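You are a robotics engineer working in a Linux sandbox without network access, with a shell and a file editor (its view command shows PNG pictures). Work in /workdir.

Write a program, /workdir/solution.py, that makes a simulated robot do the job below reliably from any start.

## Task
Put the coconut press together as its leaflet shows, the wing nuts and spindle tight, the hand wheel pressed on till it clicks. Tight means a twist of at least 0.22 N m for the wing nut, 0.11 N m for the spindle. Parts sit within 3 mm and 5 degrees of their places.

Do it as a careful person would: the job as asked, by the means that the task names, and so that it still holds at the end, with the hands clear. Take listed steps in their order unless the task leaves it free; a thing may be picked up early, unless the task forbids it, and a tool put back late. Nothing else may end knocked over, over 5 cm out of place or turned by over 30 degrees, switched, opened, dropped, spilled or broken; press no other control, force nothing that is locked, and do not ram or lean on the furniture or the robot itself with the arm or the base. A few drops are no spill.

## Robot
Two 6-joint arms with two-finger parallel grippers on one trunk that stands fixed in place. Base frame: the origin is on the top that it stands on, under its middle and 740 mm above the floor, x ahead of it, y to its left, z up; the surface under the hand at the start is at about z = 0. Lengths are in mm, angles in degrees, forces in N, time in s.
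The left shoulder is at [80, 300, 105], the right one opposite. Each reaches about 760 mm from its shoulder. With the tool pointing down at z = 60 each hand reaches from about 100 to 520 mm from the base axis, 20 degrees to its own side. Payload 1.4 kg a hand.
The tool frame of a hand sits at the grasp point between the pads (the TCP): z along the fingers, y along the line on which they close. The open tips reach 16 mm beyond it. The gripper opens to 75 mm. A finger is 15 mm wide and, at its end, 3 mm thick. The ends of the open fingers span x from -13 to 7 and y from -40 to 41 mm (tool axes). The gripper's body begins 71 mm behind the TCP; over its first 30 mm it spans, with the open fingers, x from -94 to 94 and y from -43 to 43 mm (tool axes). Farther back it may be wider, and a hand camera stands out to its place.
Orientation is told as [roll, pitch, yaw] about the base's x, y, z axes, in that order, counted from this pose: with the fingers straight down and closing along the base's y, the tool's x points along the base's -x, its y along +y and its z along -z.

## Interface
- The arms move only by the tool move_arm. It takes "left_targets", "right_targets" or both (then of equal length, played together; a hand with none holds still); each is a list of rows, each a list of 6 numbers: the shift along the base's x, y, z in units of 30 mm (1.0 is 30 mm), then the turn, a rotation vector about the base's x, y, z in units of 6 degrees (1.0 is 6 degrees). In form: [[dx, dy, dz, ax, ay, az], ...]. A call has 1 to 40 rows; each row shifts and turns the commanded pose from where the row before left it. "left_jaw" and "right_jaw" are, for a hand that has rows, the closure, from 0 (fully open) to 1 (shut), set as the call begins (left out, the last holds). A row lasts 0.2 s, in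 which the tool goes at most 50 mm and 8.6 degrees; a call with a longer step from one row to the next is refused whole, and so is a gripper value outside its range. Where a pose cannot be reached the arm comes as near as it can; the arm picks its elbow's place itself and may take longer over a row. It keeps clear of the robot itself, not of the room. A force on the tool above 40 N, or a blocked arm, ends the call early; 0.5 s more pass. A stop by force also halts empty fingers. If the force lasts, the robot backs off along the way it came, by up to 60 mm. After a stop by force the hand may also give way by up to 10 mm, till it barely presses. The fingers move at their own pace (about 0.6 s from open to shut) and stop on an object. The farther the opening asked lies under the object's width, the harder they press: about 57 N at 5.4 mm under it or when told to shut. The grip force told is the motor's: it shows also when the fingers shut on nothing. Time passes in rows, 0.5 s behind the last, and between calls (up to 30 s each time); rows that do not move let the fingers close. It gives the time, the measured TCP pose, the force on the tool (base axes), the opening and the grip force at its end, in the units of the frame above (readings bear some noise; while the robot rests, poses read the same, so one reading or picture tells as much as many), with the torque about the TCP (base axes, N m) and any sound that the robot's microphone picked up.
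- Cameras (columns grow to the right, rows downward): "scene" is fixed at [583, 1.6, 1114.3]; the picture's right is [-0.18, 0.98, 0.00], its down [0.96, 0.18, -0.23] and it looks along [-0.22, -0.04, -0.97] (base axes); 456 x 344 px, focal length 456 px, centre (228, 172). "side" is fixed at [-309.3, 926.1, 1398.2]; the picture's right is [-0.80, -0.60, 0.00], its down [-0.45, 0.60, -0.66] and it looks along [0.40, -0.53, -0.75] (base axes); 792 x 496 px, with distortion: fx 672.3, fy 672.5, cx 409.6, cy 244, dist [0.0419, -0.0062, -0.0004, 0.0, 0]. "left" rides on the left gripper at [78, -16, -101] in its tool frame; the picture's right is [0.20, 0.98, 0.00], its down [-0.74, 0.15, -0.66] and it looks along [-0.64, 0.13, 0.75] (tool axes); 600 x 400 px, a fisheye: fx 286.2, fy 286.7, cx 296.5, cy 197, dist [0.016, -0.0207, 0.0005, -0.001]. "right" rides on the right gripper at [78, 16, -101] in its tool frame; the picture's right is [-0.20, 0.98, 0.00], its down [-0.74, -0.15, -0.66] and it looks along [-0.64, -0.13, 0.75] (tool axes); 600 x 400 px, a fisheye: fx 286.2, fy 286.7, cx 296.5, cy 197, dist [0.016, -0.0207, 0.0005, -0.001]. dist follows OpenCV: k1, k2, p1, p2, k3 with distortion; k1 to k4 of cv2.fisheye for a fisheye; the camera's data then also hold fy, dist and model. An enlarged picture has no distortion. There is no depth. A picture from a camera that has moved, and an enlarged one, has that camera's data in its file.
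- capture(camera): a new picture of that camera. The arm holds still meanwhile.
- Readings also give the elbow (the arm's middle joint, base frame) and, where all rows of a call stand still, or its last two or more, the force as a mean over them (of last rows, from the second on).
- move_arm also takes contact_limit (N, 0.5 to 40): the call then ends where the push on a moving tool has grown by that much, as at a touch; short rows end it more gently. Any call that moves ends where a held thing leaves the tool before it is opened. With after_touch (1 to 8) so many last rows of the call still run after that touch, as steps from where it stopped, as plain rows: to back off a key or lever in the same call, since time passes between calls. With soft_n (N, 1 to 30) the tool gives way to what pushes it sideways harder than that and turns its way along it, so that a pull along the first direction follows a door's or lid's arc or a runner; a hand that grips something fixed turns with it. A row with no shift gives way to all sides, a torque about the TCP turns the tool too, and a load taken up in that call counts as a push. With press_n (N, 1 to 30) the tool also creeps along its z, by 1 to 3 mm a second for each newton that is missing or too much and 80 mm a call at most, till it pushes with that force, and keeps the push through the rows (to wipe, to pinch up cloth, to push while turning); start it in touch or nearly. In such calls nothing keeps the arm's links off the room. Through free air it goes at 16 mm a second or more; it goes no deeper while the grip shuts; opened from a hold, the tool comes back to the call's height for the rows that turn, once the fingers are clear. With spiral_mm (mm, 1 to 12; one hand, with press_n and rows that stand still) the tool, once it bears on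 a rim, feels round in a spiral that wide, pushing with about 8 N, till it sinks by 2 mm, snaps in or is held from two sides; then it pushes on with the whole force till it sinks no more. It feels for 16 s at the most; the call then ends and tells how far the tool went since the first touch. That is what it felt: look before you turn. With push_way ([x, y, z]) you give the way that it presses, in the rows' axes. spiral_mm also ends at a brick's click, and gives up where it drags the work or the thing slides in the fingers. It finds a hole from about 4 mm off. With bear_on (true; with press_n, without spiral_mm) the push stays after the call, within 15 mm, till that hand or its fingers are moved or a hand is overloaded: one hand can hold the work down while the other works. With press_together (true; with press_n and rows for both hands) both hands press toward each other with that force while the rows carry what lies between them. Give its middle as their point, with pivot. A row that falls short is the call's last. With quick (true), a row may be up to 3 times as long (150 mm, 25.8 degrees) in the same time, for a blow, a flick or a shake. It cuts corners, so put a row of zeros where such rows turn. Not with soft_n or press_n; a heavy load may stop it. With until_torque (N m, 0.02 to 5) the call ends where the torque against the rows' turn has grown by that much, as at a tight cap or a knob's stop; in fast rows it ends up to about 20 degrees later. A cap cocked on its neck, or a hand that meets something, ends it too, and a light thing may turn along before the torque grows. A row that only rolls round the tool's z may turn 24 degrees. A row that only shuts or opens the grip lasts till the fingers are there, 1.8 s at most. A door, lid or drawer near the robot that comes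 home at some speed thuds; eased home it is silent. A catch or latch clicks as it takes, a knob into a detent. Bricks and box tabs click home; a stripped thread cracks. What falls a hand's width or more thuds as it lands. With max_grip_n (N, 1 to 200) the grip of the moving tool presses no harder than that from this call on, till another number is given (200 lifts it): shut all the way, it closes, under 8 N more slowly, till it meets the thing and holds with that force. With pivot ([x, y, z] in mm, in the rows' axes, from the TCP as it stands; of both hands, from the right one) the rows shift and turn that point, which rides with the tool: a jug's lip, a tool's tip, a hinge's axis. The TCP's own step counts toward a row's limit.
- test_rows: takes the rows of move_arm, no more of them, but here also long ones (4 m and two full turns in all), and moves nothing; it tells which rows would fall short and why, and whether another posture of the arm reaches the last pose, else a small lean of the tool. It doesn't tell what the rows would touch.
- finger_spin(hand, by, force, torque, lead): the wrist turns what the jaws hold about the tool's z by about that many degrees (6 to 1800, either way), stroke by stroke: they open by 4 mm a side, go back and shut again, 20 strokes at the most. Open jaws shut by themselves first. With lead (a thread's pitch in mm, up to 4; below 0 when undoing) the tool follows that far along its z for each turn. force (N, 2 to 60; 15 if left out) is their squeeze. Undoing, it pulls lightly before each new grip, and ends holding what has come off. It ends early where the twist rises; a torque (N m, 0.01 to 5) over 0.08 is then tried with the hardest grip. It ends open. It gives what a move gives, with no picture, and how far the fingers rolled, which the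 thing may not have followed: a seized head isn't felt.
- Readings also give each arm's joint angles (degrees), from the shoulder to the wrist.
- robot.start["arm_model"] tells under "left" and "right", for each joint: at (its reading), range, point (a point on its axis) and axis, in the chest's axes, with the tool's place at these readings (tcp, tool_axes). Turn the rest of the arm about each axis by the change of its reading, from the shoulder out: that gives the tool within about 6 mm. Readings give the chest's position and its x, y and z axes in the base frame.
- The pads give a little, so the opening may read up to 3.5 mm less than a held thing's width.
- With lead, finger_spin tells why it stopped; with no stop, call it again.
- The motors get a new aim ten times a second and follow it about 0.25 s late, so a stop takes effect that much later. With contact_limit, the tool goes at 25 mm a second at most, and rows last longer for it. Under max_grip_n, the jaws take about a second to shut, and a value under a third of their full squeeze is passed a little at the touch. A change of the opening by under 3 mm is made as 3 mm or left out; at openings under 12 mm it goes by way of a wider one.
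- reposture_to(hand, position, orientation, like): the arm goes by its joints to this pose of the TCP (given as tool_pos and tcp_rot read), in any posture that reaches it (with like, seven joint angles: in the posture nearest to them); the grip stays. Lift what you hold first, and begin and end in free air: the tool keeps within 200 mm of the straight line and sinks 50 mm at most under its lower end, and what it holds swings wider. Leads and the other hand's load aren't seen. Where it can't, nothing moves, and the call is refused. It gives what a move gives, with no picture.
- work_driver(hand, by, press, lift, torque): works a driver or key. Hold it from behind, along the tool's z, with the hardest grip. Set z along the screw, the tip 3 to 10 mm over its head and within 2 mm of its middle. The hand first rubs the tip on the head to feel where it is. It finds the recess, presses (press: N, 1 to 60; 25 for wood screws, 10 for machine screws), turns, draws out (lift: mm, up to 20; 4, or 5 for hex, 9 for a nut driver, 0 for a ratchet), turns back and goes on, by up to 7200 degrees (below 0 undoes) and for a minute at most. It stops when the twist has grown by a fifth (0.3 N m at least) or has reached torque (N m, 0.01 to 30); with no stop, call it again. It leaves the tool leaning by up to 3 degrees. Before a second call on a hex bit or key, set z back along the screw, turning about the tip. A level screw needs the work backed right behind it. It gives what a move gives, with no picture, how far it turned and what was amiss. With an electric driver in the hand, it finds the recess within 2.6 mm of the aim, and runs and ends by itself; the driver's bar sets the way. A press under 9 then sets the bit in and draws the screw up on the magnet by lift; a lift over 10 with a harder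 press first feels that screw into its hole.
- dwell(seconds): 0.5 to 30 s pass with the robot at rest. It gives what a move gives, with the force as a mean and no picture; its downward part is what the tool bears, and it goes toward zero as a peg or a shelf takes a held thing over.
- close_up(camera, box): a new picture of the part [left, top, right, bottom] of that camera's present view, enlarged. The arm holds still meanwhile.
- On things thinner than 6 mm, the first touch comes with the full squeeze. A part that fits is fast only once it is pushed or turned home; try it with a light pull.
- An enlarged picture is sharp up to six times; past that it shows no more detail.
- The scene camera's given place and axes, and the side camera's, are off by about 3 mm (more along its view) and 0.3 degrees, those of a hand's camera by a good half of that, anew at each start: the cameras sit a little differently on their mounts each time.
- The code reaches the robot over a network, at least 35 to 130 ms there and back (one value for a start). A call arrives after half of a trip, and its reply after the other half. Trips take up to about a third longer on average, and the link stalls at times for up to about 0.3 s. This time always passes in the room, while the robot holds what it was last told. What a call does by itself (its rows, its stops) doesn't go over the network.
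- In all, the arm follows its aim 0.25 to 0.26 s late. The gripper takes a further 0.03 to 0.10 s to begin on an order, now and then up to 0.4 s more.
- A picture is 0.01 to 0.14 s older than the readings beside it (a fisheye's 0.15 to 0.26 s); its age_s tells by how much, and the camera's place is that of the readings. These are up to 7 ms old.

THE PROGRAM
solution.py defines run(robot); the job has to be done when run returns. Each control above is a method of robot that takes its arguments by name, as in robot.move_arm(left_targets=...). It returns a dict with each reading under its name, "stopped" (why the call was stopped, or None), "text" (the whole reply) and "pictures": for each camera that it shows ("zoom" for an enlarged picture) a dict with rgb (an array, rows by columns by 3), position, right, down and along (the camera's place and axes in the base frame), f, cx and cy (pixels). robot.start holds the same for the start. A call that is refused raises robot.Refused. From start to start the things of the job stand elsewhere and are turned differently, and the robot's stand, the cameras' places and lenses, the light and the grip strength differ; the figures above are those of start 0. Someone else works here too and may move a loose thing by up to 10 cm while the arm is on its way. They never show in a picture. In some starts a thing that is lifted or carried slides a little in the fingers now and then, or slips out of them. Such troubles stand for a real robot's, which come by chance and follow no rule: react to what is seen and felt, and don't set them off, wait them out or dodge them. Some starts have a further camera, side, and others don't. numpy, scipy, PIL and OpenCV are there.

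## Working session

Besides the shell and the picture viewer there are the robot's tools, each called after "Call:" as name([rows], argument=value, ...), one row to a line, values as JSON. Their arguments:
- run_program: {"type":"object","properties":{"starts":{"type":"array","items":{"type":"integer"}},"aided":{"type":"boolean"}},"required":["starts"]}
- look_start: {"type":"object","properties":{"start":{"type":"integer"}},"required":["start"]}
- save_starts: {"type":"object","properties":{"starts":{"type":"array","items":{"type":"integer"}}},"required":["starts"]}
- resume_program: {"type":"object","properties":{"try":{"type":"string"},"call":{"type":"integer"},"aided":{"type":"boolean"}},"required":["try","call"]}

Start 0 reads:
time: 0.0
left_tool_pos: [397.5, 292.5, 116.1]
left_tcp_rot: [-1.3, 0.2, 0.4]
left_force: [-0.8, -1.1, 1.4]
left_ft_torque: [0.0, -0.02, 0.0]
left_finger_gap: 74.9
left_grip_force: 0.1
left_joint angles: [0.5, 24.7, 0.0, 76.5, 79.0, 88.7, 0.9]
left_elbow: [190.0, 299.0, 344.8]
right_tool_pos: [236.2, -494.1, 121.9]
right_tcp_rot: [0.7, 1.1, -0.9]
right_force: [0.5, -0.6, 0.2]
right_ft_torque: [0.02, -0.02, -0.01]
right_finger_gap: 74.9
right_grip_force: 0.1
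right_joint angles: [-41.4, 5.9, 0.0, 99.4, 76.0, 90.2, -40.5]
right_elbow: [95.1, -331.1, 367.9]
chest position: [0.0, 0.0, 105.1]
chest axes: [[1.0, 0.0, 0.0], [0.0, 1.0, 0.0], [0.0, 0.0, 1.0]]
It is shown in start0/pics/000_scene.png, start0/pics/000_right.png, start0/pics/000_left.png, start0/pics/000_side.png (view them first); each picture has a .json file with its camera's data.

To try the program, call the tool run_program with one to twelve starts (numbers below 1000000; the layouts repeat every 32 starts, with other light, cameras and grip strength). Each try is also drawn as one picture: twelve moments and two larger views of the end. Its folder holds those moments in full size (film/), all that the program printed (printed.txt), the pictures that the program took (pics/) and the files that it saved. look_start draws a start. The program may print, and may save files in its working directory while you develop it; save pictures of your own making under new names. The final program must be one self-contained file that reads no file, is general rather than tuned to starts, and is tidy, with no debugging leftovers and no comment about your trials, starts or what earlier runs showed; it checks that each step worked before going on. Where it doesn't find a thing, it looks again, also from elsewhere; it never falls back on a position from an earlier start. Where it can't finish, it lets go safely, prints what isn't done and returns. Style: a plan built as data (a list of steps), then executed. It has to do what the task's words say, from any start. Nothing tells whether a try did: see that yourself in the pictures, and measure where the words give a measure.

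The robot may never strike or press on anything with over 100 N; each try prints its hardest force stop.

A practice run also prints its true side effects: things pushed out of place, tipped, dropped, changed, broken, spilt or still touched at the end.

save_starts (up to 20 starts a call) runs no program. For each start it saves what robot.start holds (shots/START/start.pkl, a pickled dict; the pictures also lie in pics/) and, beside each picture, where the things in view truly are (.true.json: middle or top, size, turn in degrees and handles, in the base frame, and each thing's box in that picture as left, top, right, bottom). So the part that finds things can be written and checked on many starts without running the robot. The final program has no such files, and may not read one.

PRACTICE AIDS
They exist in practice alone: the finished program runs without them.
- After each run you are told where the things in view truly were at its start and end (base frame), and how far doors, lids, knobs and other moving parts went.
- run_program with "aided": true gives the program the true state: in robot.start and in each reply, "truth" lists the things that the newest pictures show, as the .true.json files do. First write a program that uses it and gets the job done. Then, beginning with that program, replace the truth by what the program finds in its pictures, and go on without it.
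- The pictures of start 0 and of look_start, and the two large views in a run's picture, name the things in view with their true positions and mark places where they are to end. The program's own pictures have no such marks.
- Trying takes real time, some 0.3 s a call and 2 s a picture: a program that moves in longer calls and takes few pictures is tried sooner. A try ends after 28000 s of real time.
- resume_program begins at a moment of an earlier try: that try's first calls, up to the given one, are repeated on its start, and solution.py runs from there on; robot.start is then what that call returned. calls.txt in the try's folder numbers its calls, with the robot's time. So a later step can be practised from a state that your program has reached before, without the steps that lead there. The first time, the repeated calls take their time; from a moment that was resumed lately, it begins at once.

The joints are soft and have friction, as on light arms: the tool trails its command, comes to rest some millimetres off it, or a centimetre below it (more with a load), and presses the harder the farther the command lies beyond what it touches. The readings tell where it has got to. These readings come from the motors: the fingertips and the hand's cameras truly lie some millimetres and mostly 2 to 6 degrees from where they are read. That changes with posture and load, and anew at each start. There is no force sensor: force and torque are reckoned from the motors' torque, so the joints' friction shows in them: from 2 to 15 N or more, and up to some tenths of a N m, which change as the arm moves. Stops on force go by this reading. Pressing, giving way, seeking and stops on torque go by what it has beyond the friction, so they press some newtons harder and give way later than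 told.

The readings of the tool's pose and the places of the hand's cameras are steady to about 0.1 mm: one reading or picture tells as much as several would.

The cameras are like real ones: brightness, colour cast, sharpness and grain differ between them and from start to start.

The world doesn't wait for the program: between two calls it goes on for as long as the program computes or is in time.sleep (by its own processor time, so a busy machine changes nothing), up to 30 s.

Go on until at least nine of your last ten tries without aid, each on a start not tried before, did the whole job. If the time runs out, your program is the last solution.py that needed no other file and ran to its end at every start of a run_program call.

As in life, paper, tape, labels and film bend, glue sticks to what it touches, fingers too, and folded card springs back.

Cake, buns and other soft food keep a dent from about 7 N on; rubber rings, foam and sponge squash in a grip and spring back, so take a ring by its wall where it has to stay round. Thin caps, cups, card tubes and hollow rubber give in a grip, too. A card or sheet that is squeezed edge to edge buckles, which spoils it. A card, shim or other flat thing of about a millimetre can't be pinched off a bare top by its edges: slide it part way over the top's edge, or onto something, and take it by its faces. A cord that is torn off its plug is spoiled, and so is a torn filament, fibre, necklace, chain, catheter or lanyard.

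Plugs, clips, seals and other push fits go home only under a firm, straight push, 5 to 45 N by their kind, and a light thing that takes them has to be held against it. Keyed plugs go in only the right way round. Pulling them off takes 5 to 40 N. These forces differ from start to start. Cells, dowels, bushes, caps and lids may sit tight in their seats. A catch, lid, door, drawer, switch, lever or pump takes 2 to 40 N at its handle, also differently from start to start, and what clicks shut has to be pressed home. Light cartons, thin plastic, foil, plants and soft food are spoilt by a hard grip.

```bash
cd /workdir; ls -laR . | head -50; cat start0/pics/*.json; nproc; free -g; python3 -V
```

```text
.:
total 16
drwxr-xr-x  4 agent agent 4096 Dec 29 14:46 .
drwxr-xr-x 22 root  root  4096 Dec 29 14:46 ..
drwxr-xr-x  2 agent agent 4096 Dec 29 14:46 pics
drwxr-xr-x  3 agent agent 4096 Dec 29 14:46 start0

./pics:
total 8
drwxr-xr-x 2 agent agent 4096 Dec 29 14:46 .
drwxr-xr-x 4 agent agent 4096 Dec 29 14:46 ..

./start0:
total 12
drwxr-xr-x 3 agent agent 4096 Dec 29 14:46 .
drwxr-xr-x 4 agent agent 4096 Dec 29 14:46 ..
drwxr-xr-x 2 agent agent 4096 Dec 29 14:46 pics

./start0/pics:
total 1404
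drwxr-xr-x 2 agent agent   4096 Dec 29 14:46 .
drwxr-xr-x 3 agent agent   4096 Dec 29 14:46 ..
-rw-r--r-- 1 agent agent    269 Jan  1  1970 000_left.json
-rw-r--r-- 1 agent agent 306748 Jan  1  1970 000_left.png
-rw-r--r-- 1 agent agent    271 Jan  1  1970 000_right.json
-rw-r--r-- 1 agent agent 340662 Jan  1  1970 000_right.png
-rw-r--r-- 1 agent agent    193 Jan  1  1970 000_scene.json
-rw-r--r-- 1 agent agent 238834 Jan  1  1970 000_scene.png
-rw-r--r-- 1 agent agent    274 Jan  1  1970 000_side.json
-rw-r--r-- 1 agent agent 517571 Jan  1  1970 000_side.png
{"position": [320.1, 278.0, 217.0], "right": [-0.21, 0.9775, -0.0201], "down": [0.7411, 0.1725, 0.6488], "along": [0.6378, 0.1213, -0.7606], "f": 286.2, "cx": 296.5, "cy": 197.0, "fy": 286.7, "dist": [0.016, -0.0207, 0.0005, -0.001], "model": "fisheye", "age_s": 0.249}{"position": [159.6, -478.1, 225.1], "right": [0.2184, 0.9759, 0.0073], "down": [0.749, -0.1724, 0.6397], "along": [0.6255, -0.1343, -0.7686], "f": 286.2, "cx": 296.5, "cy": 197.0, "fy": 286.7, "dist": [0.016, -0.0207, 0.0005, -0.001], "model": "fisheye", "age_s": 0.205}{"position": [583.0, 1.6, 1114.3], "right": [-0.183, 0.9831, 0.0], "down": [0.9574, 0.1782, -0.2271], "along": [-0.2233, -0.0416, -0.9739], "f": 456.1, "cx": 228.0, "cy": 172.0, "age_s": 0.018}{"position": [-309.3, 926.1, 1398.2], "right": [-0.8029, -0.5961, 0.0], "down": [-0.4453, 0.5999, -0.6647], "along": [0.3962, -0.5337, -0.7471], "f": 672.3, "cx": 409.6, "cy": 244.0, "fy": 672.5, "dist": [0.0419, -0.0062, -0.0004, 0.0, 0], "model": "radial", "age_s": 0.022}2
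               total        used        free      shared  buff/cache   available
Mem:               3           0           3           0           0           3
Swap:              0           0           0
Python 3.13.15
```

View /workdir/start0/pics/000_scene.png

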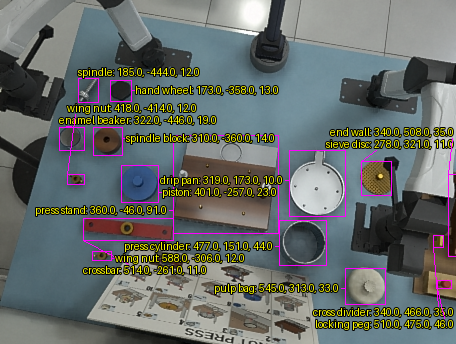

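View /workdir/start0/pics/000_right.png

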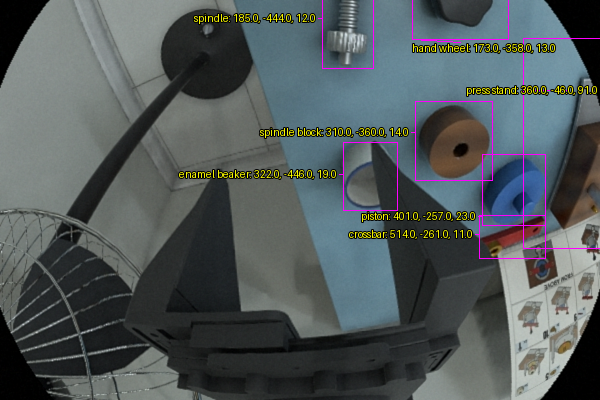

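View /workdir/start0/pics/000_left.png

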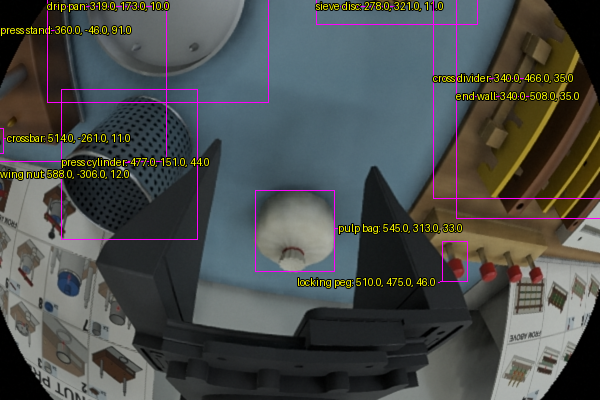

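View /workdir/start0/pics/000_side.png

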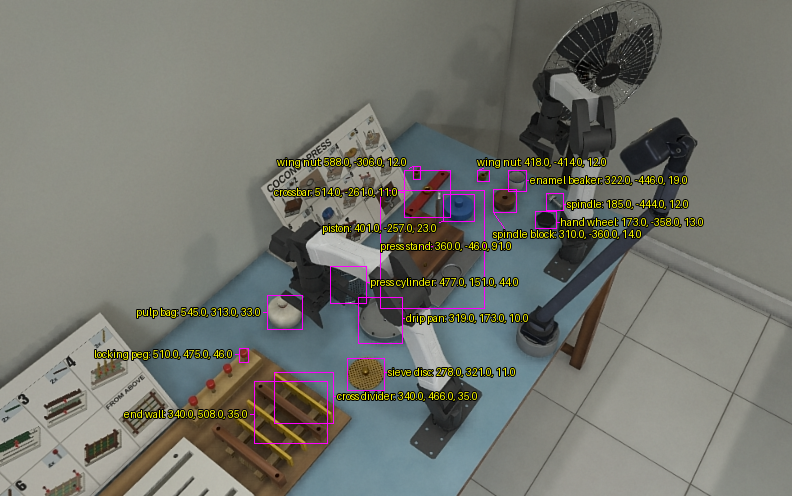

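Call:
save_starts(starts=[0,1,2,3,4,5,6,7,8,9,10,11,12,13,14,15])

```text
shots/0: start.pkl, pics/000_scene.true.json, pics/000_right.true.json, pics/000_left.true.json, pics/000_side.true.json
shots/1: start.pkl, pics/000_scene.true.json, pics/000_right.true.json, pics/000_left.true.json, pics/000_side.true.json
shots/2: start.pkl, pics/000_scene.true.json, pics/000_right.true.json, pics/000_left.true.json, pics/000_side.true.json
shots/3: start.pkl, pics/000_scene.true.json, pics/000_right.true.json, pics/000_left.true.json, pics/000_side.true.json
shots/4: start.pkl, pics/000_scene.true.json, pics/000_right.true.json, pics/000_left.true.json, pics/000_side.true.json
shots/5: start.pkl, pics/000_scene.true.json, pics/000_right.true.json, pics/000_left.true.json, pics/000_side.true.json
shots/6: start.pkl, pics/000_scene.true.json, pics/000_right.true.json, pics/000_left.true.json, pics/000_side.true.json
shots/7: start.pkl, pics/000_scene.true.json, pics/000_right.true.json, pics/000_left.true.json, pics/000_side.true.json
shots/8: start.pkl, pics/000_scene.true.json, pics/000_right.true.json, pics/000_left.true.json, pics/000_side.true.json
shots/9: start.pkl, pics/000_scene.true.json, pics/000_right.true.json, pics/000_left.true.json, pics/000_side.true.json
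shots/10: start.pkl, pics/000_scene.true.json, pics/000_right.true.json, pics/000_left.true.json, pics/000_side.true.json
shots/11: start.pkl, pics/000_scene.true.json, pics/000_right.true.json, pics/000_left.true.json, pics/000_side.true.json
shots/12: start.pkl, pics/000_scene.true.json, pics/000_right.true.json, pics/000_left.true.json, pics/000_side.true.json
shots/13: start.pkl, pics/000_scene.true.json, pics/000_right.true.json, pics/000_left.true.json, pics/000_side.true.json
shots/14: start.pkl, pics/000_scene.true.json, pics/000_right.true.json, pics/000_left.true.json, pics/000_side.true.json
shots/15: start.pkl, pics/000_scene.true.json, pics/000_right.true.json, pics/000_left.true.json, pics/000_side.true.json
```

Call:
save_starts(starts=[16,17,18,19,20,21,22,23,24,25,26,27,28,29,30,31])

```text
shots/16: start.pkl, pics/000_scene.true.json, pics/000_right.true.json, pics/000_left.true.json, pics/000_side.true.json
shots/17: start.pkl, pics/000_scene.true.json, pics/000_right.true.json, pics/000_left.true.json, pics/000_side.true.json
shots/18: start.pkl, pics/000_scene.true.json, pics/000_right.true.json, pics/000_left.true.json, pics/000_side.true.json
shots/19: start.pkl, pics/000_scene.true.json, pics/000_right.true.json, pics/000_left.true.json, pics/000_side.true.json
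shots/20: start.pkl, pics/000_scene.true.json, pics/000_right.true.json, pics/000_left.true.json, pics/000_side.true.json
shots/21: start.pkl, pics/000_scene.true.json, pics/000_right.true.json, pics/000_left.true.json, pics/000_side.true.json
shots/22: start.pkl, pics/000_scene.true.json, pics/000_right.true.json, pics/000_left.true.json, pics/000_side.true.json
shots/23: start.pkl, pics/000_scene.true.json, pics/000_right.true.json, pics/000_left.true.json, pics/000_side.true.json
shots/24: start.pkl, pics/000_scene.true.json, pics/000_right.true.json, pics/000_left.true.json, pics/000_side.true.json
shots/25: start.pkl, pics/000_scene.true.json, pics/000_right.true.json, pics/000_left.true.json, pics/000_side.true.json
shots/26: start.pkl, pics/000_scene.true.json, pics/000_right.true.json, pics/000_left.true.json, pics/000_side.true.json
shots/27: start.pkl, pics/000_scene.true.json, pics/000_right.true.json, pics/000_left.true.json, pics/000_side.true.json
shots/28: start.pkl, pics/000_scene.true.json, pics/000_right.true.json, pics/000_left.true.json, pics/000_side.true.json
shots/29: start.pkl, pics/000_scene.true.json, pics/000_right.true.json, pics/000_left.true.json, pics/000_side.true.json
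shots/30: start.pkl, pics/000_scene.true.json, pics/000_right.true.json, pics/000_left.true.json, pics/000_side.true.json
shots/31: start.pkl, pics/000_scene.true.json, pics/000_right.true.json, pics/000_left.true.json, pics/000_side.true.json
```

```bash
cd /workdir; ls -R shots/0; python3 -c "
import json,pickle
d=json.load(open('shots/0/pics/000_scene.true.json'))
print(type(d))
for t in (d if isinstance(d,list) else d.items()): print(t)
s=pickle.load(open('shots/0/start.pkl','rb'))
for k,v in s.items():
    if k=='pictures':
        for c,p in v.items(): print(c,{a:(b if a!='rgb' else b.shape) for a,b in p.items()})
    elif k!='text': print(k,v)
"; pip list 2>/dev/null
```

```text
shots/0:
pics
start.pkl

shots/0/pics:
000_left.json
000_left.png
000_left.true.json
000_right.json
000_right.png
000_right.true.json
000_scene.json
000_scene.png
000_scene.true.json
000_side.json
000_side.png
000_side.true.json
<class 'dict'>
('time_s', 0.0)
('things', [{'name': 'press stand', 'centre': [360.0, -46.0, 91.0], 'size': [230.0, 217.0, 182.0], 'yaw': -88.0, 'tilt': 0, 'foot_top_z': [0.0, 182.0], 'box': [173, 135, 278, 233]}, {'name': 'drip pan', 'centre': [319.0, 173.0, 10.0], 'size': [132.0, 164.0, 20.0], 'yaw': -87.0, 'tilt': 0, 'foot_top_z': [0.0, 20.0], 'box': [289, 150, 345, 216]}, {'name': 'sieve disc', 'centre': [278.0, 321.0, 11.0], 'size': [86.0, 86.0, 21.0], 'yaw': 144.0, 'tilt': 0, 'foot_top_z': [0.0, 21.0], 'box': [361, 161, 391, 195]}, {'name': 'pulp bag', 'centre': [545.0, 313.0, 33.0], 'size': [82.0, 82.0, 65.0], 'yaw': -112.0, 'tilt': 0, 'foot_top_z': [0.0, 65.0], 'box': [345, 268, 385, 304]}, {'name': 'press cylinder', 'centre': [477.0, 151.0, 44.0], 'size': [96.0, 96.0, 88.0], 'yaw': -4.0, 'tilt': 0, 'foot_top_z': [0.0, 88.0], 'box': [279, 220, 326, 265]},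 {'name': 'piston', 'centre': [401.0, -257.0, 23.0], 'size': [87.0, 87.0, 46.0], 'yaw': -3.0, 'tilt': 0, 'foot_top_z': [0.0, 46.0], 'box': [121, 165, 158, 202]}, {'name': 'crossbar', 'centre': [514.0, -261.0, 11.0], 'size': [212.0, 32.0, 22.0], 'yaw': -85.0, 'tilt': 0, 'foot_top_z': [0.0, 22.0], 'box': [83, 218, 173, 240]}, {'name': 'enamel beaker', 'centre': [322.0, -446.0, 19.0], 'size': [52.0, 52.0, 39.0], 'yaw': 90.0, 'tilt': 0, 'foot_top_z': [0.0, 39.0], 'box': [59, 127, 84, 150]}, {'name': 'wing nut', 'centre': [418.0, -414.0, 12.0], 'size': [44.0, 21.0, 24.0], 'yaw': -105.0, 'tilt': 0, 'foot_top_z': [0.0, 24.0], 'box': [67, 174, 84, 184]}, {'name': 'wing nut', 'centre': [588.0, -306.0, 12.0], 'size': [44.0, 21.0, 24.0], 'yaw': -75.0, 'tilt': 0, 'foot_top_z': [0.0, 24.0], 'box': [92, 251, 111, 260]}, {'name': 'spindle', 'centre': [185.0, -444.0, 12.0], 'size': [28.0, 28.0, 75.0], 'yaw': -134.0, 'tilt': 82, 'foot_top_z': [-11.0, 34.0], 'box': [78, 78, 98, 102]}, {'name': 'hand wheel', 'centre': [173.0, -358.0, 13.0], 'size': [53.0, 53.0, 26.0], 'yaw': -73.0, 'tilt': 0, 'foot_top_z': [0.0, 26.0], 'box': [110, 80, 131, 101]}, {'name': 'spindle block', 'centre': [310.0, -360.0, 14.0], 'size': [64.0, 64.0, 28.0], 'yaw': 90.0, 'tilt': 0, 'foot_top_z': [0.0, 28.0], 'box': [93, 127, 122, 155]}, {'name': 'cross divider', 'centre': [340.0, 466.0, 35.0], 'size': [170.0, 6.0, 36.0], 'yaw': 0.0, 'tilt': 0, 'foot_top_z': [17.0, 53.0], 'box': [433, 235, 443, 247]}, {'name': 'locking peg', 'centre': [510.0, 475.0, 46.0], 'size': [18.0, 18.0, 64.0], 'yaw': 90.0, 'tilt': 0, 'foot_top_z': [14.0, 78.0], 'box': [437, 280, 451, 288]}, {'name': 'end wall', 'centre': [340.0, 508.0, 35.0], 'size': [198.0, 18.0, 36.0], 'yaw': 0.0, 'tilt': 0, 'foot_top_z': [17.0, 53.0], 'box': [448, 174, 456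, 256]}])
stopped None
time 0.0
left_tool_pos [397.5, 292.5, 116.1]
left_tcp_rot [-1.3, 0.2, 0.4]
left_force [-0.8, -1.1, 1.4]
left_ft_torque [0.0, -0.02, 0.0]
left_finger_gap 74.9
left_grip_force 0.1
left_joint angles [0.5, 24.7, 0.0, 76.5, 79.0, 88.7, 0.9]
left_elbow [190.0, 299.0, 344.8]
right_tool_pos [236.2, -494.1, 121.9]
right_tcp_rot [0.7, 1.1, -0.9]
right_force [0.5, -0.6, 0.2]
right_ft_torque [0.02, -0.02, -0.01]
right_finger_gap 74.9
right_grip_force 0.1
right_joint angles [-41.4, 5.9, 0.0, 99.4, 76.0, 90.2, -40.5]
right_elbow [95.1, -331.1, 367.9]
chest position [0.0, 0.0, 105.1]
chest axes [[1.0, 0.0, 0.0], [0.0, 1.0, 0.0], [0.0, 0.0, 1.0]]
scene {'position': array([ 583. ,    1.6, 1114.3]), 'right': array([-0.183 ,  0.9831,  0.    ]), 'down': array([ 0.9574,  0.1782, -0.2271]), 'along': array([-0.2233, -0.0416, -0.9739]), 'f': 456.1, 'cx': 228.0, 'cy': 172.0, 'age_s': 0.018, 'rgb': (344, 456, 3)}
right {'position': array([ 159.6, -478.1,  225.1]), 'right': array([0.2184, 0.9759, 0.0073]), 'down': array([ 0.749 , -0.1724,  0.6397]), 'along': array([ 0.6255, -0.1343, -0.7686]), 'f': 286.2, 'cx': 296.5, 'cy': 197.0, 'fy': 286.7, 'dist': array([ 0.016 , -0.0207,  0.0005, -0.001 ]), 'model': 'fisheye', 'age_s': 0.205, 'rgb': (400, 600, 3)}
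left {'position': array([320.1, 278. , 217. ]), 'right': array([-0.21  ,  0.9775, -0.0201]), 'down': array([0.7411, 0.1725, 0.6488]), 'along': array([ 0.6378,  0.1213, -0.7606]), 'f': 286.2, 'cx': 296.5, 'cy': 197.0, 'fy': 286.7, 'dist': array([ 0.016 , -0.0207,  0.0005, -0.001 ]), 'model': 'fisheye', 'age_s': 0.249, 'rgb': (400, 600, 3)}
side {'position': array([-309.3,  926.1, 1398.2]), 'right': array([-0.8029, -0.5961,  0.    ]), 'down': array([-0.4453,  0.5999, -0.6647]), 'along': array([ 0.3962, -0.5337, -0.7471]), 'f': 672.3, 'cx': 409.6, 'cy': 244.0, 'fy': 672.5, 'dist': array([ 0.0419, -0.0062, -0.0004,  0.    ,  0.    ]), 'model': 'radial', 'age_s': 0.022, 'rgb': (496, 792, 3)}
arm_model {'left': {'at': [0.52, 24.73, 0.0, 76.46, 79.03, 88.74, 0.88], 'range': [[-148.0, 173.0], [-88.0, 118.0], [0.0, 0.0], [2.0, 175.0], [-88.0, 88.0], [2.0, 178.0], [-118.0, 118.0]], 'point': [[60.0, 300.0, -40.9], [80.0, 299.8, 0.0], [80.0, 299.8, 0.0], [190.5, 298.8, 239.8], [442.4, 296.5, 251.1], [481.6, 296.2, 177.0], [442.0, 295.8, 141.8]], 'axis': [[0.0, 0.0, -1.0], [0.0091, 1.0, 0.0], [0.0, 0.0, 0.0], [0.0091, 1.0, 0.0], [0.0091, 1.0, 0.0], [1.0, -0.0091, -0.0039], [0.0041, 0.0219, 0.9998]], 'slides': [False, False, False, False, False, False, False], 'tcp': [397.5, 292.6, 11.0], 'tool_axes': [[-1.0, -0.0062, 0.0042], [-0.0063, 0.9997, -0.0218], [-0.0041, -0.0219, -0.9998]]}, 'right': {'at': [-41.41, 5.85, 0.0, 99.37, 76.02, 90.19, -40.46], 'range': [[-148.0, 173.0], [-88.0, 118.0], [0.0, 0.0], [2.0, 175.0], [-88.0, 88.0], [2.0, 178.0], [-118.0, 118.0]], 'point': [[60.0, -300.0, -40.9], [75.0, -313.2, 0.0], [75.0, -313.2, 0.0], [95.2, -331.0, 262.7], [284.3, -497.8, 256.2], [312.7, -522.9, 181.4], [282.5, -496.3, 146.9]], 'axis': [[0.0, 0.0, 1.0], [0.6614, 0.75, 0.0], [0.0, 0.0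, 0.0], [0.6614, 0.75, 0.0], [0.6614, 0.75, 0.0], [-0.7498, 0.6613, 0.0217], [-0.0185, 0.0118, -0.9998]], 'slides': [False, False, False, False, False, False, False], 'tcp': [236.0, -494.1, 16.8], 'tool_axes': [[-0.9997, 0.0164, 0.0187], [0.0166, 0.9998, 0.0115], [-0.0185, 0.0118, -0.9998]]}}
```

```bash
cd /workdir; cat > solution.py <<'EOF'
def run(robot):
    r = robot.close_up(camera="scene", box=[100, 250, 200, 340])
    r = robot.close_up(camera="scene", box=[190, 255, 310, 344])
    r = robot.close_up(camera="side", box=[255, 95, 405, 260])
    r = robot.close_up(camera="scene", box=[170, 125, 290, 240])
    r = robot.close_up(camera="scene", box=[275, 140, 400, 310])
    r = robot.close_up(camera="scene", box=[50, 70, 180, 270])
    print(r['text'])
    for k,p in r['pictures'].items(): print(k,{a:(b if a!='rgb' else b.shape) for a,b in p.items()})
EOF
python3 - <<'EOF'
from PIL import Image
W=Image.new('RGB',(456*4,344*4))
for i in range(16):
    W.paste(Image.open(f'shots/{i}/pics/000_scene.png'),(456*(i%4),344*(i//4)))
W.save('/tmp/m.png')
EOF
python3 -c "
import importlib
for m in ['numpy','scipy','cv2','PIL','torch','sklearn','matplotlib','skimage','numba','mujoco']:
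    try: print(m, importlib.import_module(m).__version__)
    except Exception as e: print(m,'no')
"; which gcc g++ cc
```

```text
numpy 2.3.5
scipy 1.16.1
cv2 4.12.0
PIL 12.3.0
torch no
sklearn no
matplotlib no
skimage no
numba no
mujoco 3.10.0which: no gcc in (/usr/local/sbin:/usr/local/bin:/usr/sbin:/usr/bin:/sbin:/bin)
which: no g++ in (/usr/local/sbin:/usr/local/bin:/usr/sbin:/usr/bin:/sbin:/bin)
which: no cc in (/usr/local/sbin:/usr/local/bin:/usr/sbin:/usr/bin:/sbin:/bin)
```

Call:
run_program(starts=[0])

```text
start 0: the program ran to its end; ended at 0 s after 6 calls; force stops 0; side effects: none; picture: runs/003_start0/film.png
truly, at the start (base frame, mm): press stand middle [360.0, -46.0, 91.0], turned -88.0 degrees; drip pan middle [319.0, 173.0, 10.0], turned -87.0 degrees; sieve disc middle [278.0, 321.0, 11.0], turned 144.0 degrees; pulp bag middle [545.0, 313.0, 33.0], turned -112.0 degrees; press cylinder middle [477.0, 151.0, 44.0], turned -4.0 degrees; piston middle [401.0, -257.0, 23.0], turned -3.0 degrees; crossbar middle [514.0, -261.0, 11.0], turned -85.0 degrees; enamel beaker middle [322.0, -446.0, 19.0], turned 90.0 degrees; wing nut middle [418.0, -414.0, 12.0], turned -105.0 degrees; wing nut middle [588.0, -306.0, 12.0], turned -75.0 degrees; spindle middle [185.0, -444.0, 12.0], turned -134.0 degrees; hand wheel middle [173.0, -358.0, 13.0], turned -73.0 degrees; spindle block middle [310.0, -360.0, 14.0], turned 90.0 degrees; cross divider middle [340.0, 466.0, 35.0], turned 0.0 degrees; locking peg middle [510.0, 475.0, 46.0], turned 90.0 degrees; end wall middle [340.0, 508.0, 35.0], turned 0.0 degrees
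truly, at the end (base frame, mm): press stand middle [360.0, -46.0, 91.0], turned -88.0 degrees; drip pan middle [319.0, 173.0, 10.0], turned -87.0 degrees; sieve disc middle [278.0, 321.0, 11.0], turned 144.0 degrees; pulp bag middle [545.0, 313.0, 33.0], turned -112.0 degrees; press cylinder middle [477.0, 151.0, 44.0], turned -4.0 degrees; piston middle [401.0, -257.0, 23.0], turned -3.0 degrees; crossbar middle [514.0, -261.0, 11.0], turned -85.0 degrees; enamel beaker middle [322.0, -446.0, 19.0], turned 90.0 degrees; wing nut middle [418.0, -414.0, 12.0], turned -105.0 degrees; wing nut middle [588.0, -306.0, 12.0], turned -75.0 degrees; spindle middle [185.0, -444.0, 12.0], turned -134.0 degrees; hand wheel middle [173.0, -358.0, 13.0], turned -73.0 degrees; spindle block middle [310.0, -360.0, 14.0], turned 90.0 degrees; cross divider middle [340.0, 466.0, 35.0], turned 0.0 degrees; locking peg middle [510.0, 475.0, 46.0], turned 90.0 degrees; end wall middle [340.0, 508.0, 35.0], turned 0.0 degrees
1.72 times; it has an f, cx and cy of its own
zoom {'position': array([ 583. ,    1.6, 1114.3]), 'right': array([-0.183 ,  0.9831,  0.    ]), 'down': array([ 0.9574,  0.1782, -0.2271]), 'along': array([-0.2233, -0.0416, -0.9739]), 'f': 784.6, 'cx': 392.2, 'cy': 175.4, 'age_s': 0.039, 'rgb': (344, 456, 3)}
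```

View /tmp/m.png

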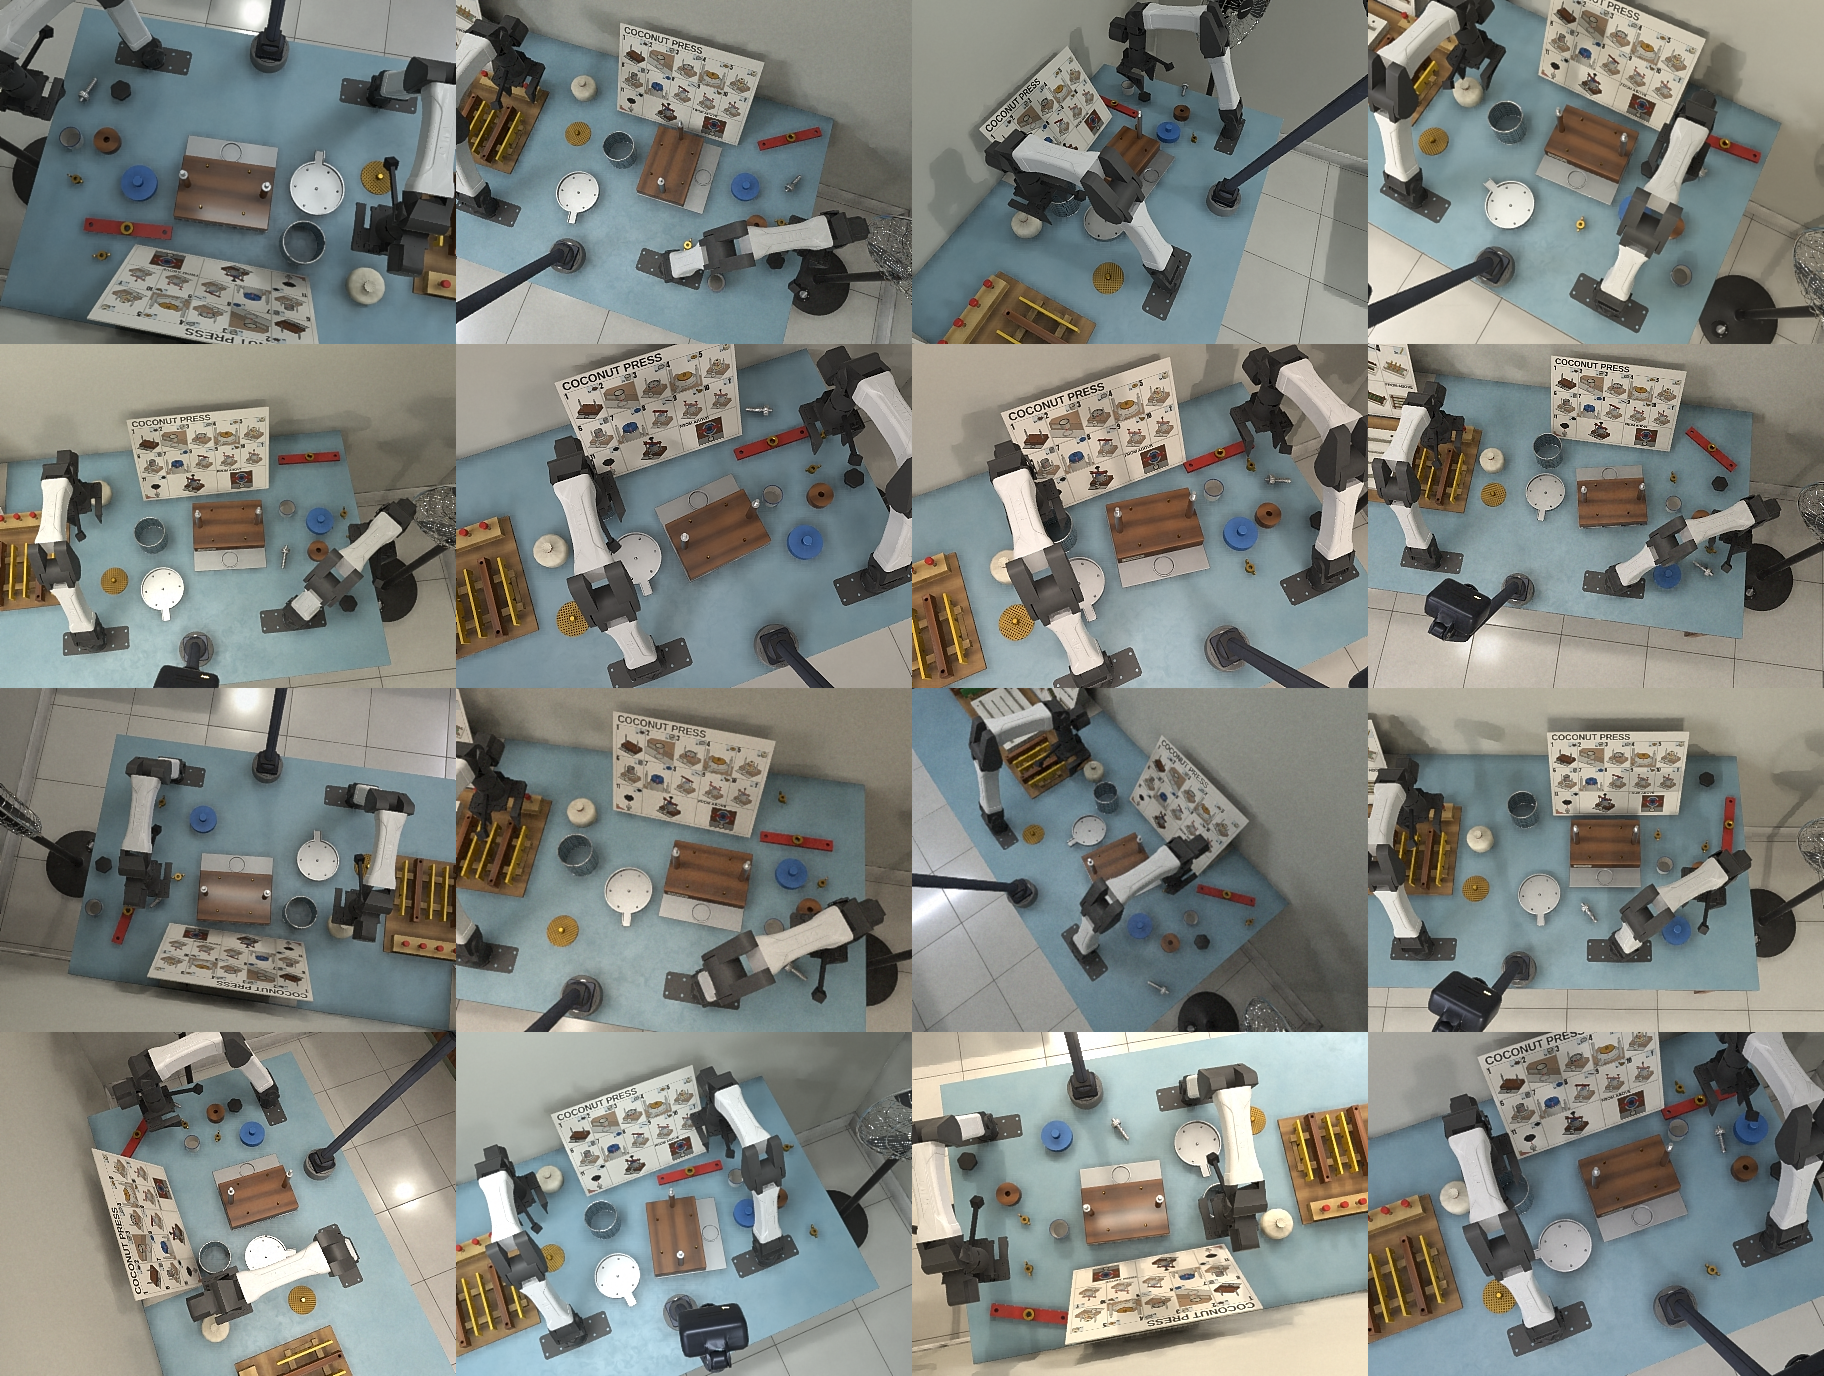

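```bash
cd /workdir; cat > solution.py <<'EOF'
def run(robot):
    for box in ([155,35,215,80],[205,40,265,85],[255,48,315,93],[155,65,215,110],[205,72,265,117],[250,78,310,123],[155,95,215,140],[195,98,255,143],[240,105,300,150]):
        r = robot.close_up(camera="scene", box=box)
    print(r['text'])
EOF
```

```text
(no output)
```

Call:
run_program(starts=[9])

```text
start 9: the program ran to its end; ended at 1 s after 9 calls; force stops 0; side effects: none; picture: runs/004_start9/film.png
truly, at the start (base frame, mm): press stand middle [338.0, -273.0, 91.0], turned -93.0 degrees; drip pan middle [277.0, -62.0, 10.0], turned -83.0 degrees; sieve disc middle [156.0, 97.0, 11.0], turned 36.0 degrees; pulp bag middle [504.0, 122.0, 33.0], turned -92.0 degrees; press cylinder middle [363.0, 93.0, 44.0], turned -89.0 degrees; piston middle [409.0, -506.0, 23.0], turned 89.0 degrees; crossbar middle [516.0, -517.0, 11.0], turned -90.0 degrees; enamel beaker middle [242.0, -465.0, 19.0], turned -35.0 degrees; wing nut middle [651.0, -466.0, 12.0], turned 28.0 degrees; wing nut middle [395.0, -594.0, 12.0], turned -35.0 degrees; spindle middle [145.0, -531.0, 12.0], turned -180.0 degrees; hand wheel middle [313.0, -682.0, 13.0], turned -162.0 degrees; end wall middle [340.0, 308.0, 35.0], turned 0.0 degrees; cross divider middle [340.0, 266.0, 35.0], turned 0.0 degrees; cross divider middle [340.0, 350.0, 35.0], turned 0.0 degrees; locking peg middle [510.0, 275.0, 46.0], turned 90.0 degrees
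truly, at the end (base frame, mm): press stand middle [338.0, -273.0, 91.0], turned -93.0 degrees; drip pan middle [277.0, -62.0, 10.0], turned -83.0 degrees; sieve disc middle [156.0, 97.0, 11.0], turned 36.0 degrees; pulp bag middle [504.0, 122.0, 33.0], turned -92.0 degrees; press cylinder middle [363.0, 93.0, 44.0], turned -89.0 degrees; piston middle [409.0, -506.0, 23.0], turned 89.0 degrees; crossbar middle [516.0, -517.0, 11.0], turned -90.0 degrees; enamel beaker middle [242.0, -465.0, 19.0], turned -35.0 degrees; wing nut middle [651.0, -466.0, 12.0], turned 28.0 degrees; wing nut middle [395.0, -594.0, 12.0], turned -35.0 degrees; spindle middle [145.0, -531.0, 12.0], turned -180.0 degrees; hand wheel middle [313.0, -682.0, 13.0], turned -162.0 degrees; end wall middle [340.0, 308.0, 35.0], turned 0.0 degrees; cross divider middle [340.0, 266.0, 35.0], turned 0.0 degrees; cross divider middle [340.0, 350.0, 35.0], turned 0.0 degrees; locking peg middle [510.0, 275.0, 46.0], turned 90.0 degrees
7.60 times; it has an f, cx and cy of its own
```

```bash
cd /workdir; ls -R runs/004_start9 | head -60; cat runs/004_start9/calls.txt; python3 - <<'EOF'
from PIL import Image
import glob
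fs=sorted(glob.glob('runs/004_start9/pics/*zoom*.png'))
print(fs)
W=Image.new('RGB',(456*3,344*3))
for i,f in enumerate(fs[:9]):
    W.paste(Image.open(f),(456*(i%3),344*(i//3)))
W.save('/tmp/m.png')
EOF
```

```text
runs/004_start9:
calls.txt
film
film.png
pics
printed.txt
solution.py

runs/004_start9/film:
00_0s.png
01_0s.png
02_0s.png
03_0s.png
04_0s.png
05_0s.png
06_1s.png
07_1s.png
08_1s.png
09_1s.png
10_1s.png
11_1s.png

runs/004_start9/pics:
000_left.json
000_left.png
000_right.json
000_right.png
000_scene.json
000_scene.png
000_side.json
000_side.png
001_zoom.json
001_zoom.png
002_zoom.json
002_zoom.png
003_zoom.json
003_zoom.png
004_zoom.json
004_zoom.png
005_zoom.json
005_zoom.png
006_zoom.json
006_zoom.png
007_zoom.json
007_zoom.png
008_zoom.json
008_zoom.png
009_zoom.json
009_zoom.png
1 0.1 s close_up
2 0.1 s close_up
3 0.2 s close_up
4 0.3 s close_up
5 0.4 s close_up
6 0.4 s close_up
7 0.5 s close_up
8 0.6 s close_up
9 0.7 s close_up
['runs/004_start9/pics/001_zoom.png', 'runs/004_start9/pics/002_zoom.png', 'runs/004_start9/pics/003_zoom.png', 'runs/004_start9/pics/004_zoom.png', 'runs/004_start9/pics/005_zoom.png', 'runs/004_start9/pics/006_zoom.png', 'runs/004_start9/pics/007_zoom.png', 'runs/004_start9/pics/008_zoom.png', 'runs/004_start9/pics/009_zoom.png']
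```

View /tmp/m.png

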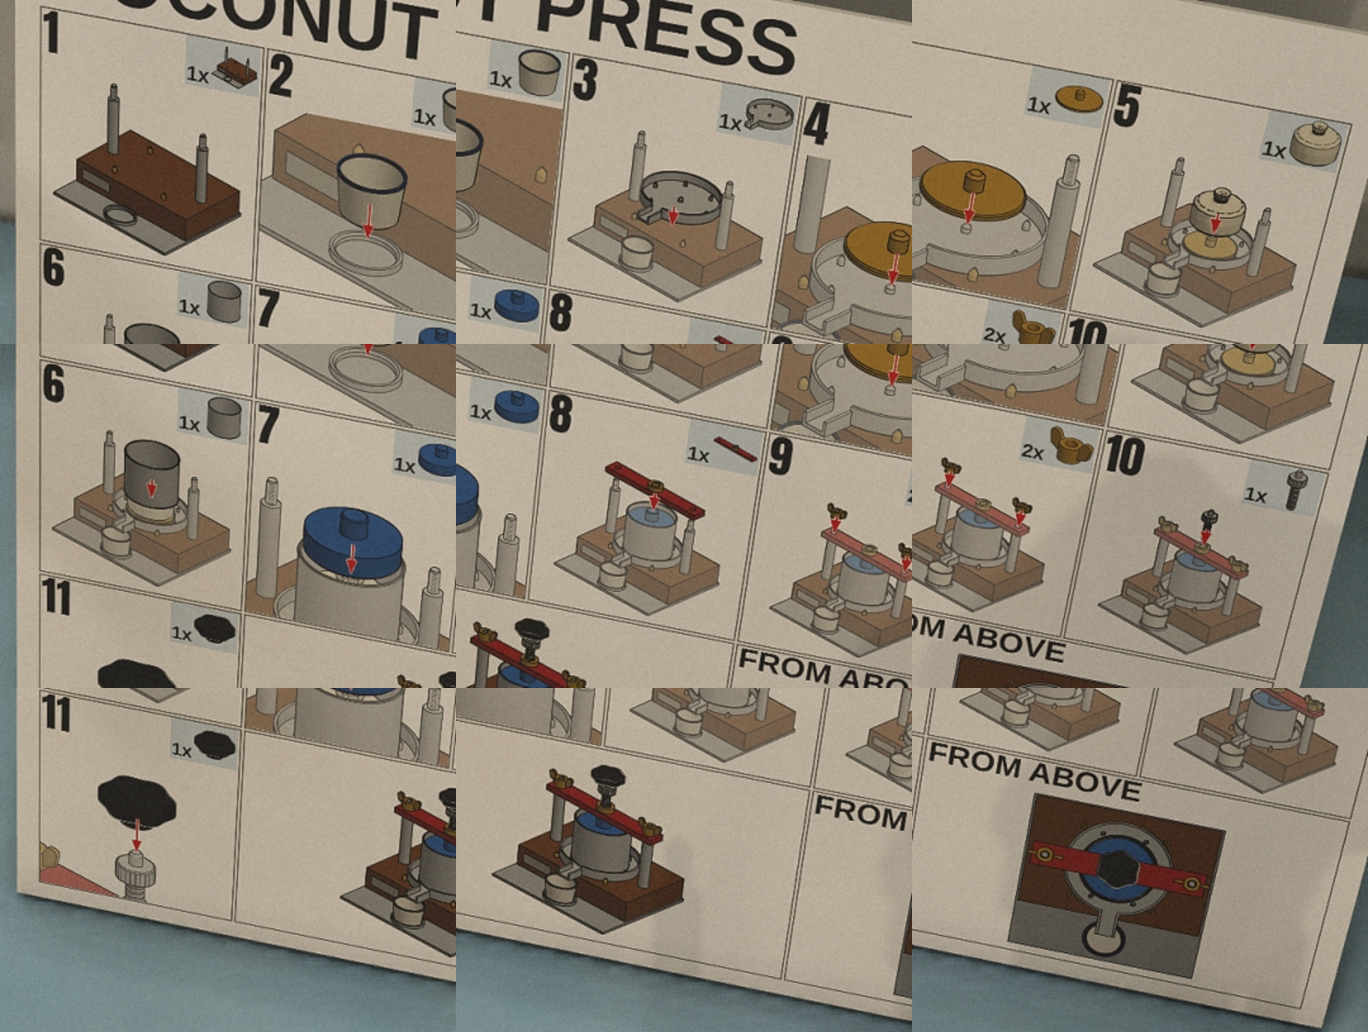

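```bash
cd /workdir; cat > truth.py <<'EOF'
import json,glob
def things(s):
    out=[]
    for f in glob.glob(f'/workdir/shots/{s}/pics/*.true.json'):
        for t in json.load(open(f))['things']:
            if not any(o['name']==t['name'] and o['centre']==t['centre'] for o in out): out.append(t)
    return out
EOF
python3 - <<'EOF'
from truth import *
import pickle
names=['press stand','enamel beaker','drip pan','sieve disc','pulp bag','press cylinder','piston','crossbar','wing nut','spindle','hand wheel','spindle block']
print(names)
sizes={}
for s in range(32):
    T=things(s)
    row=[]
    for n in names:
        ts=[t for t in T if t['name']==n]
        row.append(' '.join('%d,%d'%tuple(t['centre'][:2])+('/%d'%t['yaw'] if n in('press stand','drip pan','crossbar','spindle') else '') for t in ts) or '-')
        for t in ts: sizes.setdefault(n,set()).add((tuple(t['size']),t['tilt'],t['centre'][2]))
    print(s,'|'.join(row))
for n in sizes: print(n,sizes[n])
print(set(t['name'] for s in range(32) for t in things(s)))
EOF
```

```text
['press stand', 'enamel beaker', 'drip pan', 'sieve disc', 'pulp bag', 'press cylinder', 'piston', 'crossbar', 'wing nut', 'spindle', 'hand wheel', 'spindle block']
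0 360,-46/-88|322,-446|319,173/-87|278,321|545,313|477,151|401,-257|514,-261/-85|418,-414 588,-306|185,-444/-134|173,-358|310,-360
1 359,-235/1|64,-440|176,46/-80|378,128|531,163|353,-39|368,-446|575,-543/-58|141,-329 294,-581|426,-588/-89|177,-591|-
2 321,-2/-97|510,-344|283,217/-85|210,365|501,335|445,220|267,-194|518,-241/-6|383,-174 171,-209|302,-449/163|427,-328|260,-310
3 387,-66/-85|202,-433|166,69/163|222,350|395,337|357,173|300,-255|597,-394/96|214,-297 202,-142|475,-356/-162|429,-239|310,-360
4 341,-133/-93|410,-331|178,89/-87|237,240|532,278|359,111|359,-433|593,-439/-92|297,-530 378,-518|254,-302/-116|85,-472|260,-410
5 332,38/96|350,-137|301,251/-89|227,443|405,445|490,291|208,-171|496,-201/-90|387,-275 469,-349|599,-207/1|323,-364|310,-260
6 319,37/-100|381,-157|269,265/-90|256,436|389,412|424,270|243,-168|480,-230/-90|152,-148 413,-294|344,-340/-49|191,-376|260,-260
7 356,-253/101|349,-462|322,-31/-91|309,145|423,166|474,-22|113,-465|576,-578/-127|448,-457 214,-598|150,-579/-2|445,-614|-
8 412,-47/-85|535,-470|269,198/-84|282,362|479,291|463,156|205,-181|528,-368/169|166,-323 401,-231|480,-280/-103|398,-470|310,-360
9 338,-273/-93|242,-465|277,-62/-83|156,97|504,122|363,93|409,-506|516,-517/-90|651,-466 395,-594|145,-531/-180|313,-682|-
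10 333,-149/-11|419,-439|319,65/-90|152,191|504,271|465,123|263,-351|580,-455/-52|578,-577 424,-311|190,-546/178|397,-525|-
11 368,-256/-90|328,-445|217,-50/-85|253,157|414,152|510,13|121,-475|474,-667/-9|437,-429 397,-583|176,-206/157|642,-603|-
12 238,5/-3|376,-223|269,226/-102|230,384|505,365|437,177|169,-189|545,-327/44|375,-309 284,-222|394,-411/131|185,-314|260,-310
13 207,-100/-14|318,-319|156,129/-82|302,300|539,224|339,113|200,-305|398,-195/-97|70,-466 357,-518|314,-411/-103|468,-365|-
14 338,52/-93|383,-133|226,288/95|168,456|476,451|393,302|118,-102|592,-250/-107|337,-227 472,-236|129,78/89|146,-360|260,-260
15 314,-16/-92|419,-188|236,212/177|177,388|446,410|400,276|358,-375|480,-280/-90|536,-246 49,-123|359,-290/-129|221,-394|260,-310
16 355,57/97|303,-204|312,298/-90|292,444|459,431|479,305|151,-119|589,-258/172|170,-262 471,-117|394,-265/64|200,-334|355,-292
17 384,40/-84|413,-149|239,282/96|287,465|478,280|502,412|150,-60|613,-224/26|303,-335 448,-269|177,-195/140|262,-169|310,-260
18 324,98/-91|54,-137|267,306/-84|161,477|437,499|445,320|211,-84|386,-178/-81|490,-223 363,-325|96,73/-170|242,-311|260,-210
19 366,57/-92|155,-326|268,262/-89|231,419|421,421|448,266|311,-135|514,-273/87|397,-144 440,-332|188,-248/-122|151,-161|310,-260
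20 314,-46/171|446,-269|288,176/-100|323,334|464,320|445,170|241,-257|537,-396/-165|373,-229 393,-422|343,-434/-13|148,-425|260,-360
21 387,-174/-178|406,-362|310,44/-79|108,115|477,227|483,42|194,-384|605,-490/-110|514,-581 343,-512|322,-427/161|444,-550|-
22 287,-99/-172|272,-279|212,140/-99|208,312|444,305|384,136|321,-406|435,-393/-88|187,-543 37,-149|458,-536/-123|177,-304|-
23 304,-65/0|475,34|264,191/-87|226,349|453,306|457,147|266,-250|496,-123/-96|414,-246 451,-414|557,-312/-68|318,-444|310,-360
24 397,-106/-103|432,-294|339,122/-88|327,274|455,293|579,237|194,-197|592,-467/6|147,-316 479,-383|626,-358/-81|392,-480|310,-410
25 268,86/-178|351,-191|242,286/-89|299,470|561,457|418,325|245,-108|430,-148/92|95,-42 503,-329|611,-158/-68|384,-333|260,-210
26 277,-12/-89|382,-237|220,201/-78|185,362|544,343|425,203|174,-206|555,-325/85|459,-261 255,-228|387,-387/-143|166,-383|260,-310
27 413,-36/-90|427,-237|317,171/-90|227,320|385,296|562,283|166,-130|594,-368/-4|396,-412 436,-332|199,-461/-109|191,-250|310,-360
28 246,-110/-168|498,-341|158,132/-113|256,290|397,269|368,116|224,-310|426,-432/-88|361,-292 350,-435|27,-486/128|173,-510|-
29 347,-51/-89|374,-225|201,156/-88|241,329|412,279|413,138|254,-255|543,-385/-132|410,-322 407,-387|165,-126/41|286,-451|260,-360
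30 359,66/-1|405,-163|336,262/-89|261,443|429,459|495,270|275,-165|622,-248/-59|433,-257 440,-355|195,-274/119|354,-353|310,-260
31 327,104/-93|115,-92|265,315/-88|164,469|362,494|415,293|262,-110|550,-207/14|156,-185 465,-320|362,-266/-63|424,-112|260,-210
press stand {((230.0, 217.0, 182.0), 0, 91.0)}
enamel beaker {((52.0, 52.0, 39.0), 0, 19.0)}
drip pan {((132.0, 164.0, 20.0), 0, 10.0)}
sieve disc {((86.0, 86.0, 21.0), 0, 11.0)}
pulp bag {((82.0, 82.0, 65.0), 0, 33.0)}
press cylinder {((96.0, 96.0, 88.0), 0, 44.0)}
piston {((87.0, 87.0, 46.0), 0, 23.0)}
crossbar {((212.0, 32.0, 22.0), 0, 11.0)}
wing nut {((44.0, 21.0, 24.0), 0, 12.0)}
spindle {((28.0, 28.0, 75.0), 82, 12.0), ((28.0, 28.0, 75.0), 81, 12.0)}
hand wheel {((53.0, 53.0, 26.0), 0, 13.0)}
spindle block {((64.0, 64.0, 28.0), 0, 14.0)}
{'cross divider', 'spindle block', 'press cylinder', 'piston', 'crossbar', 'pulp bag', 'spindle', 'enamel beaker', 'hand wheel', 'locking peg', 'press leaflet', 'peg holder', 'end wall', 'press stand', 'wing nut', 'sieve disc', 'drip pan'}
```

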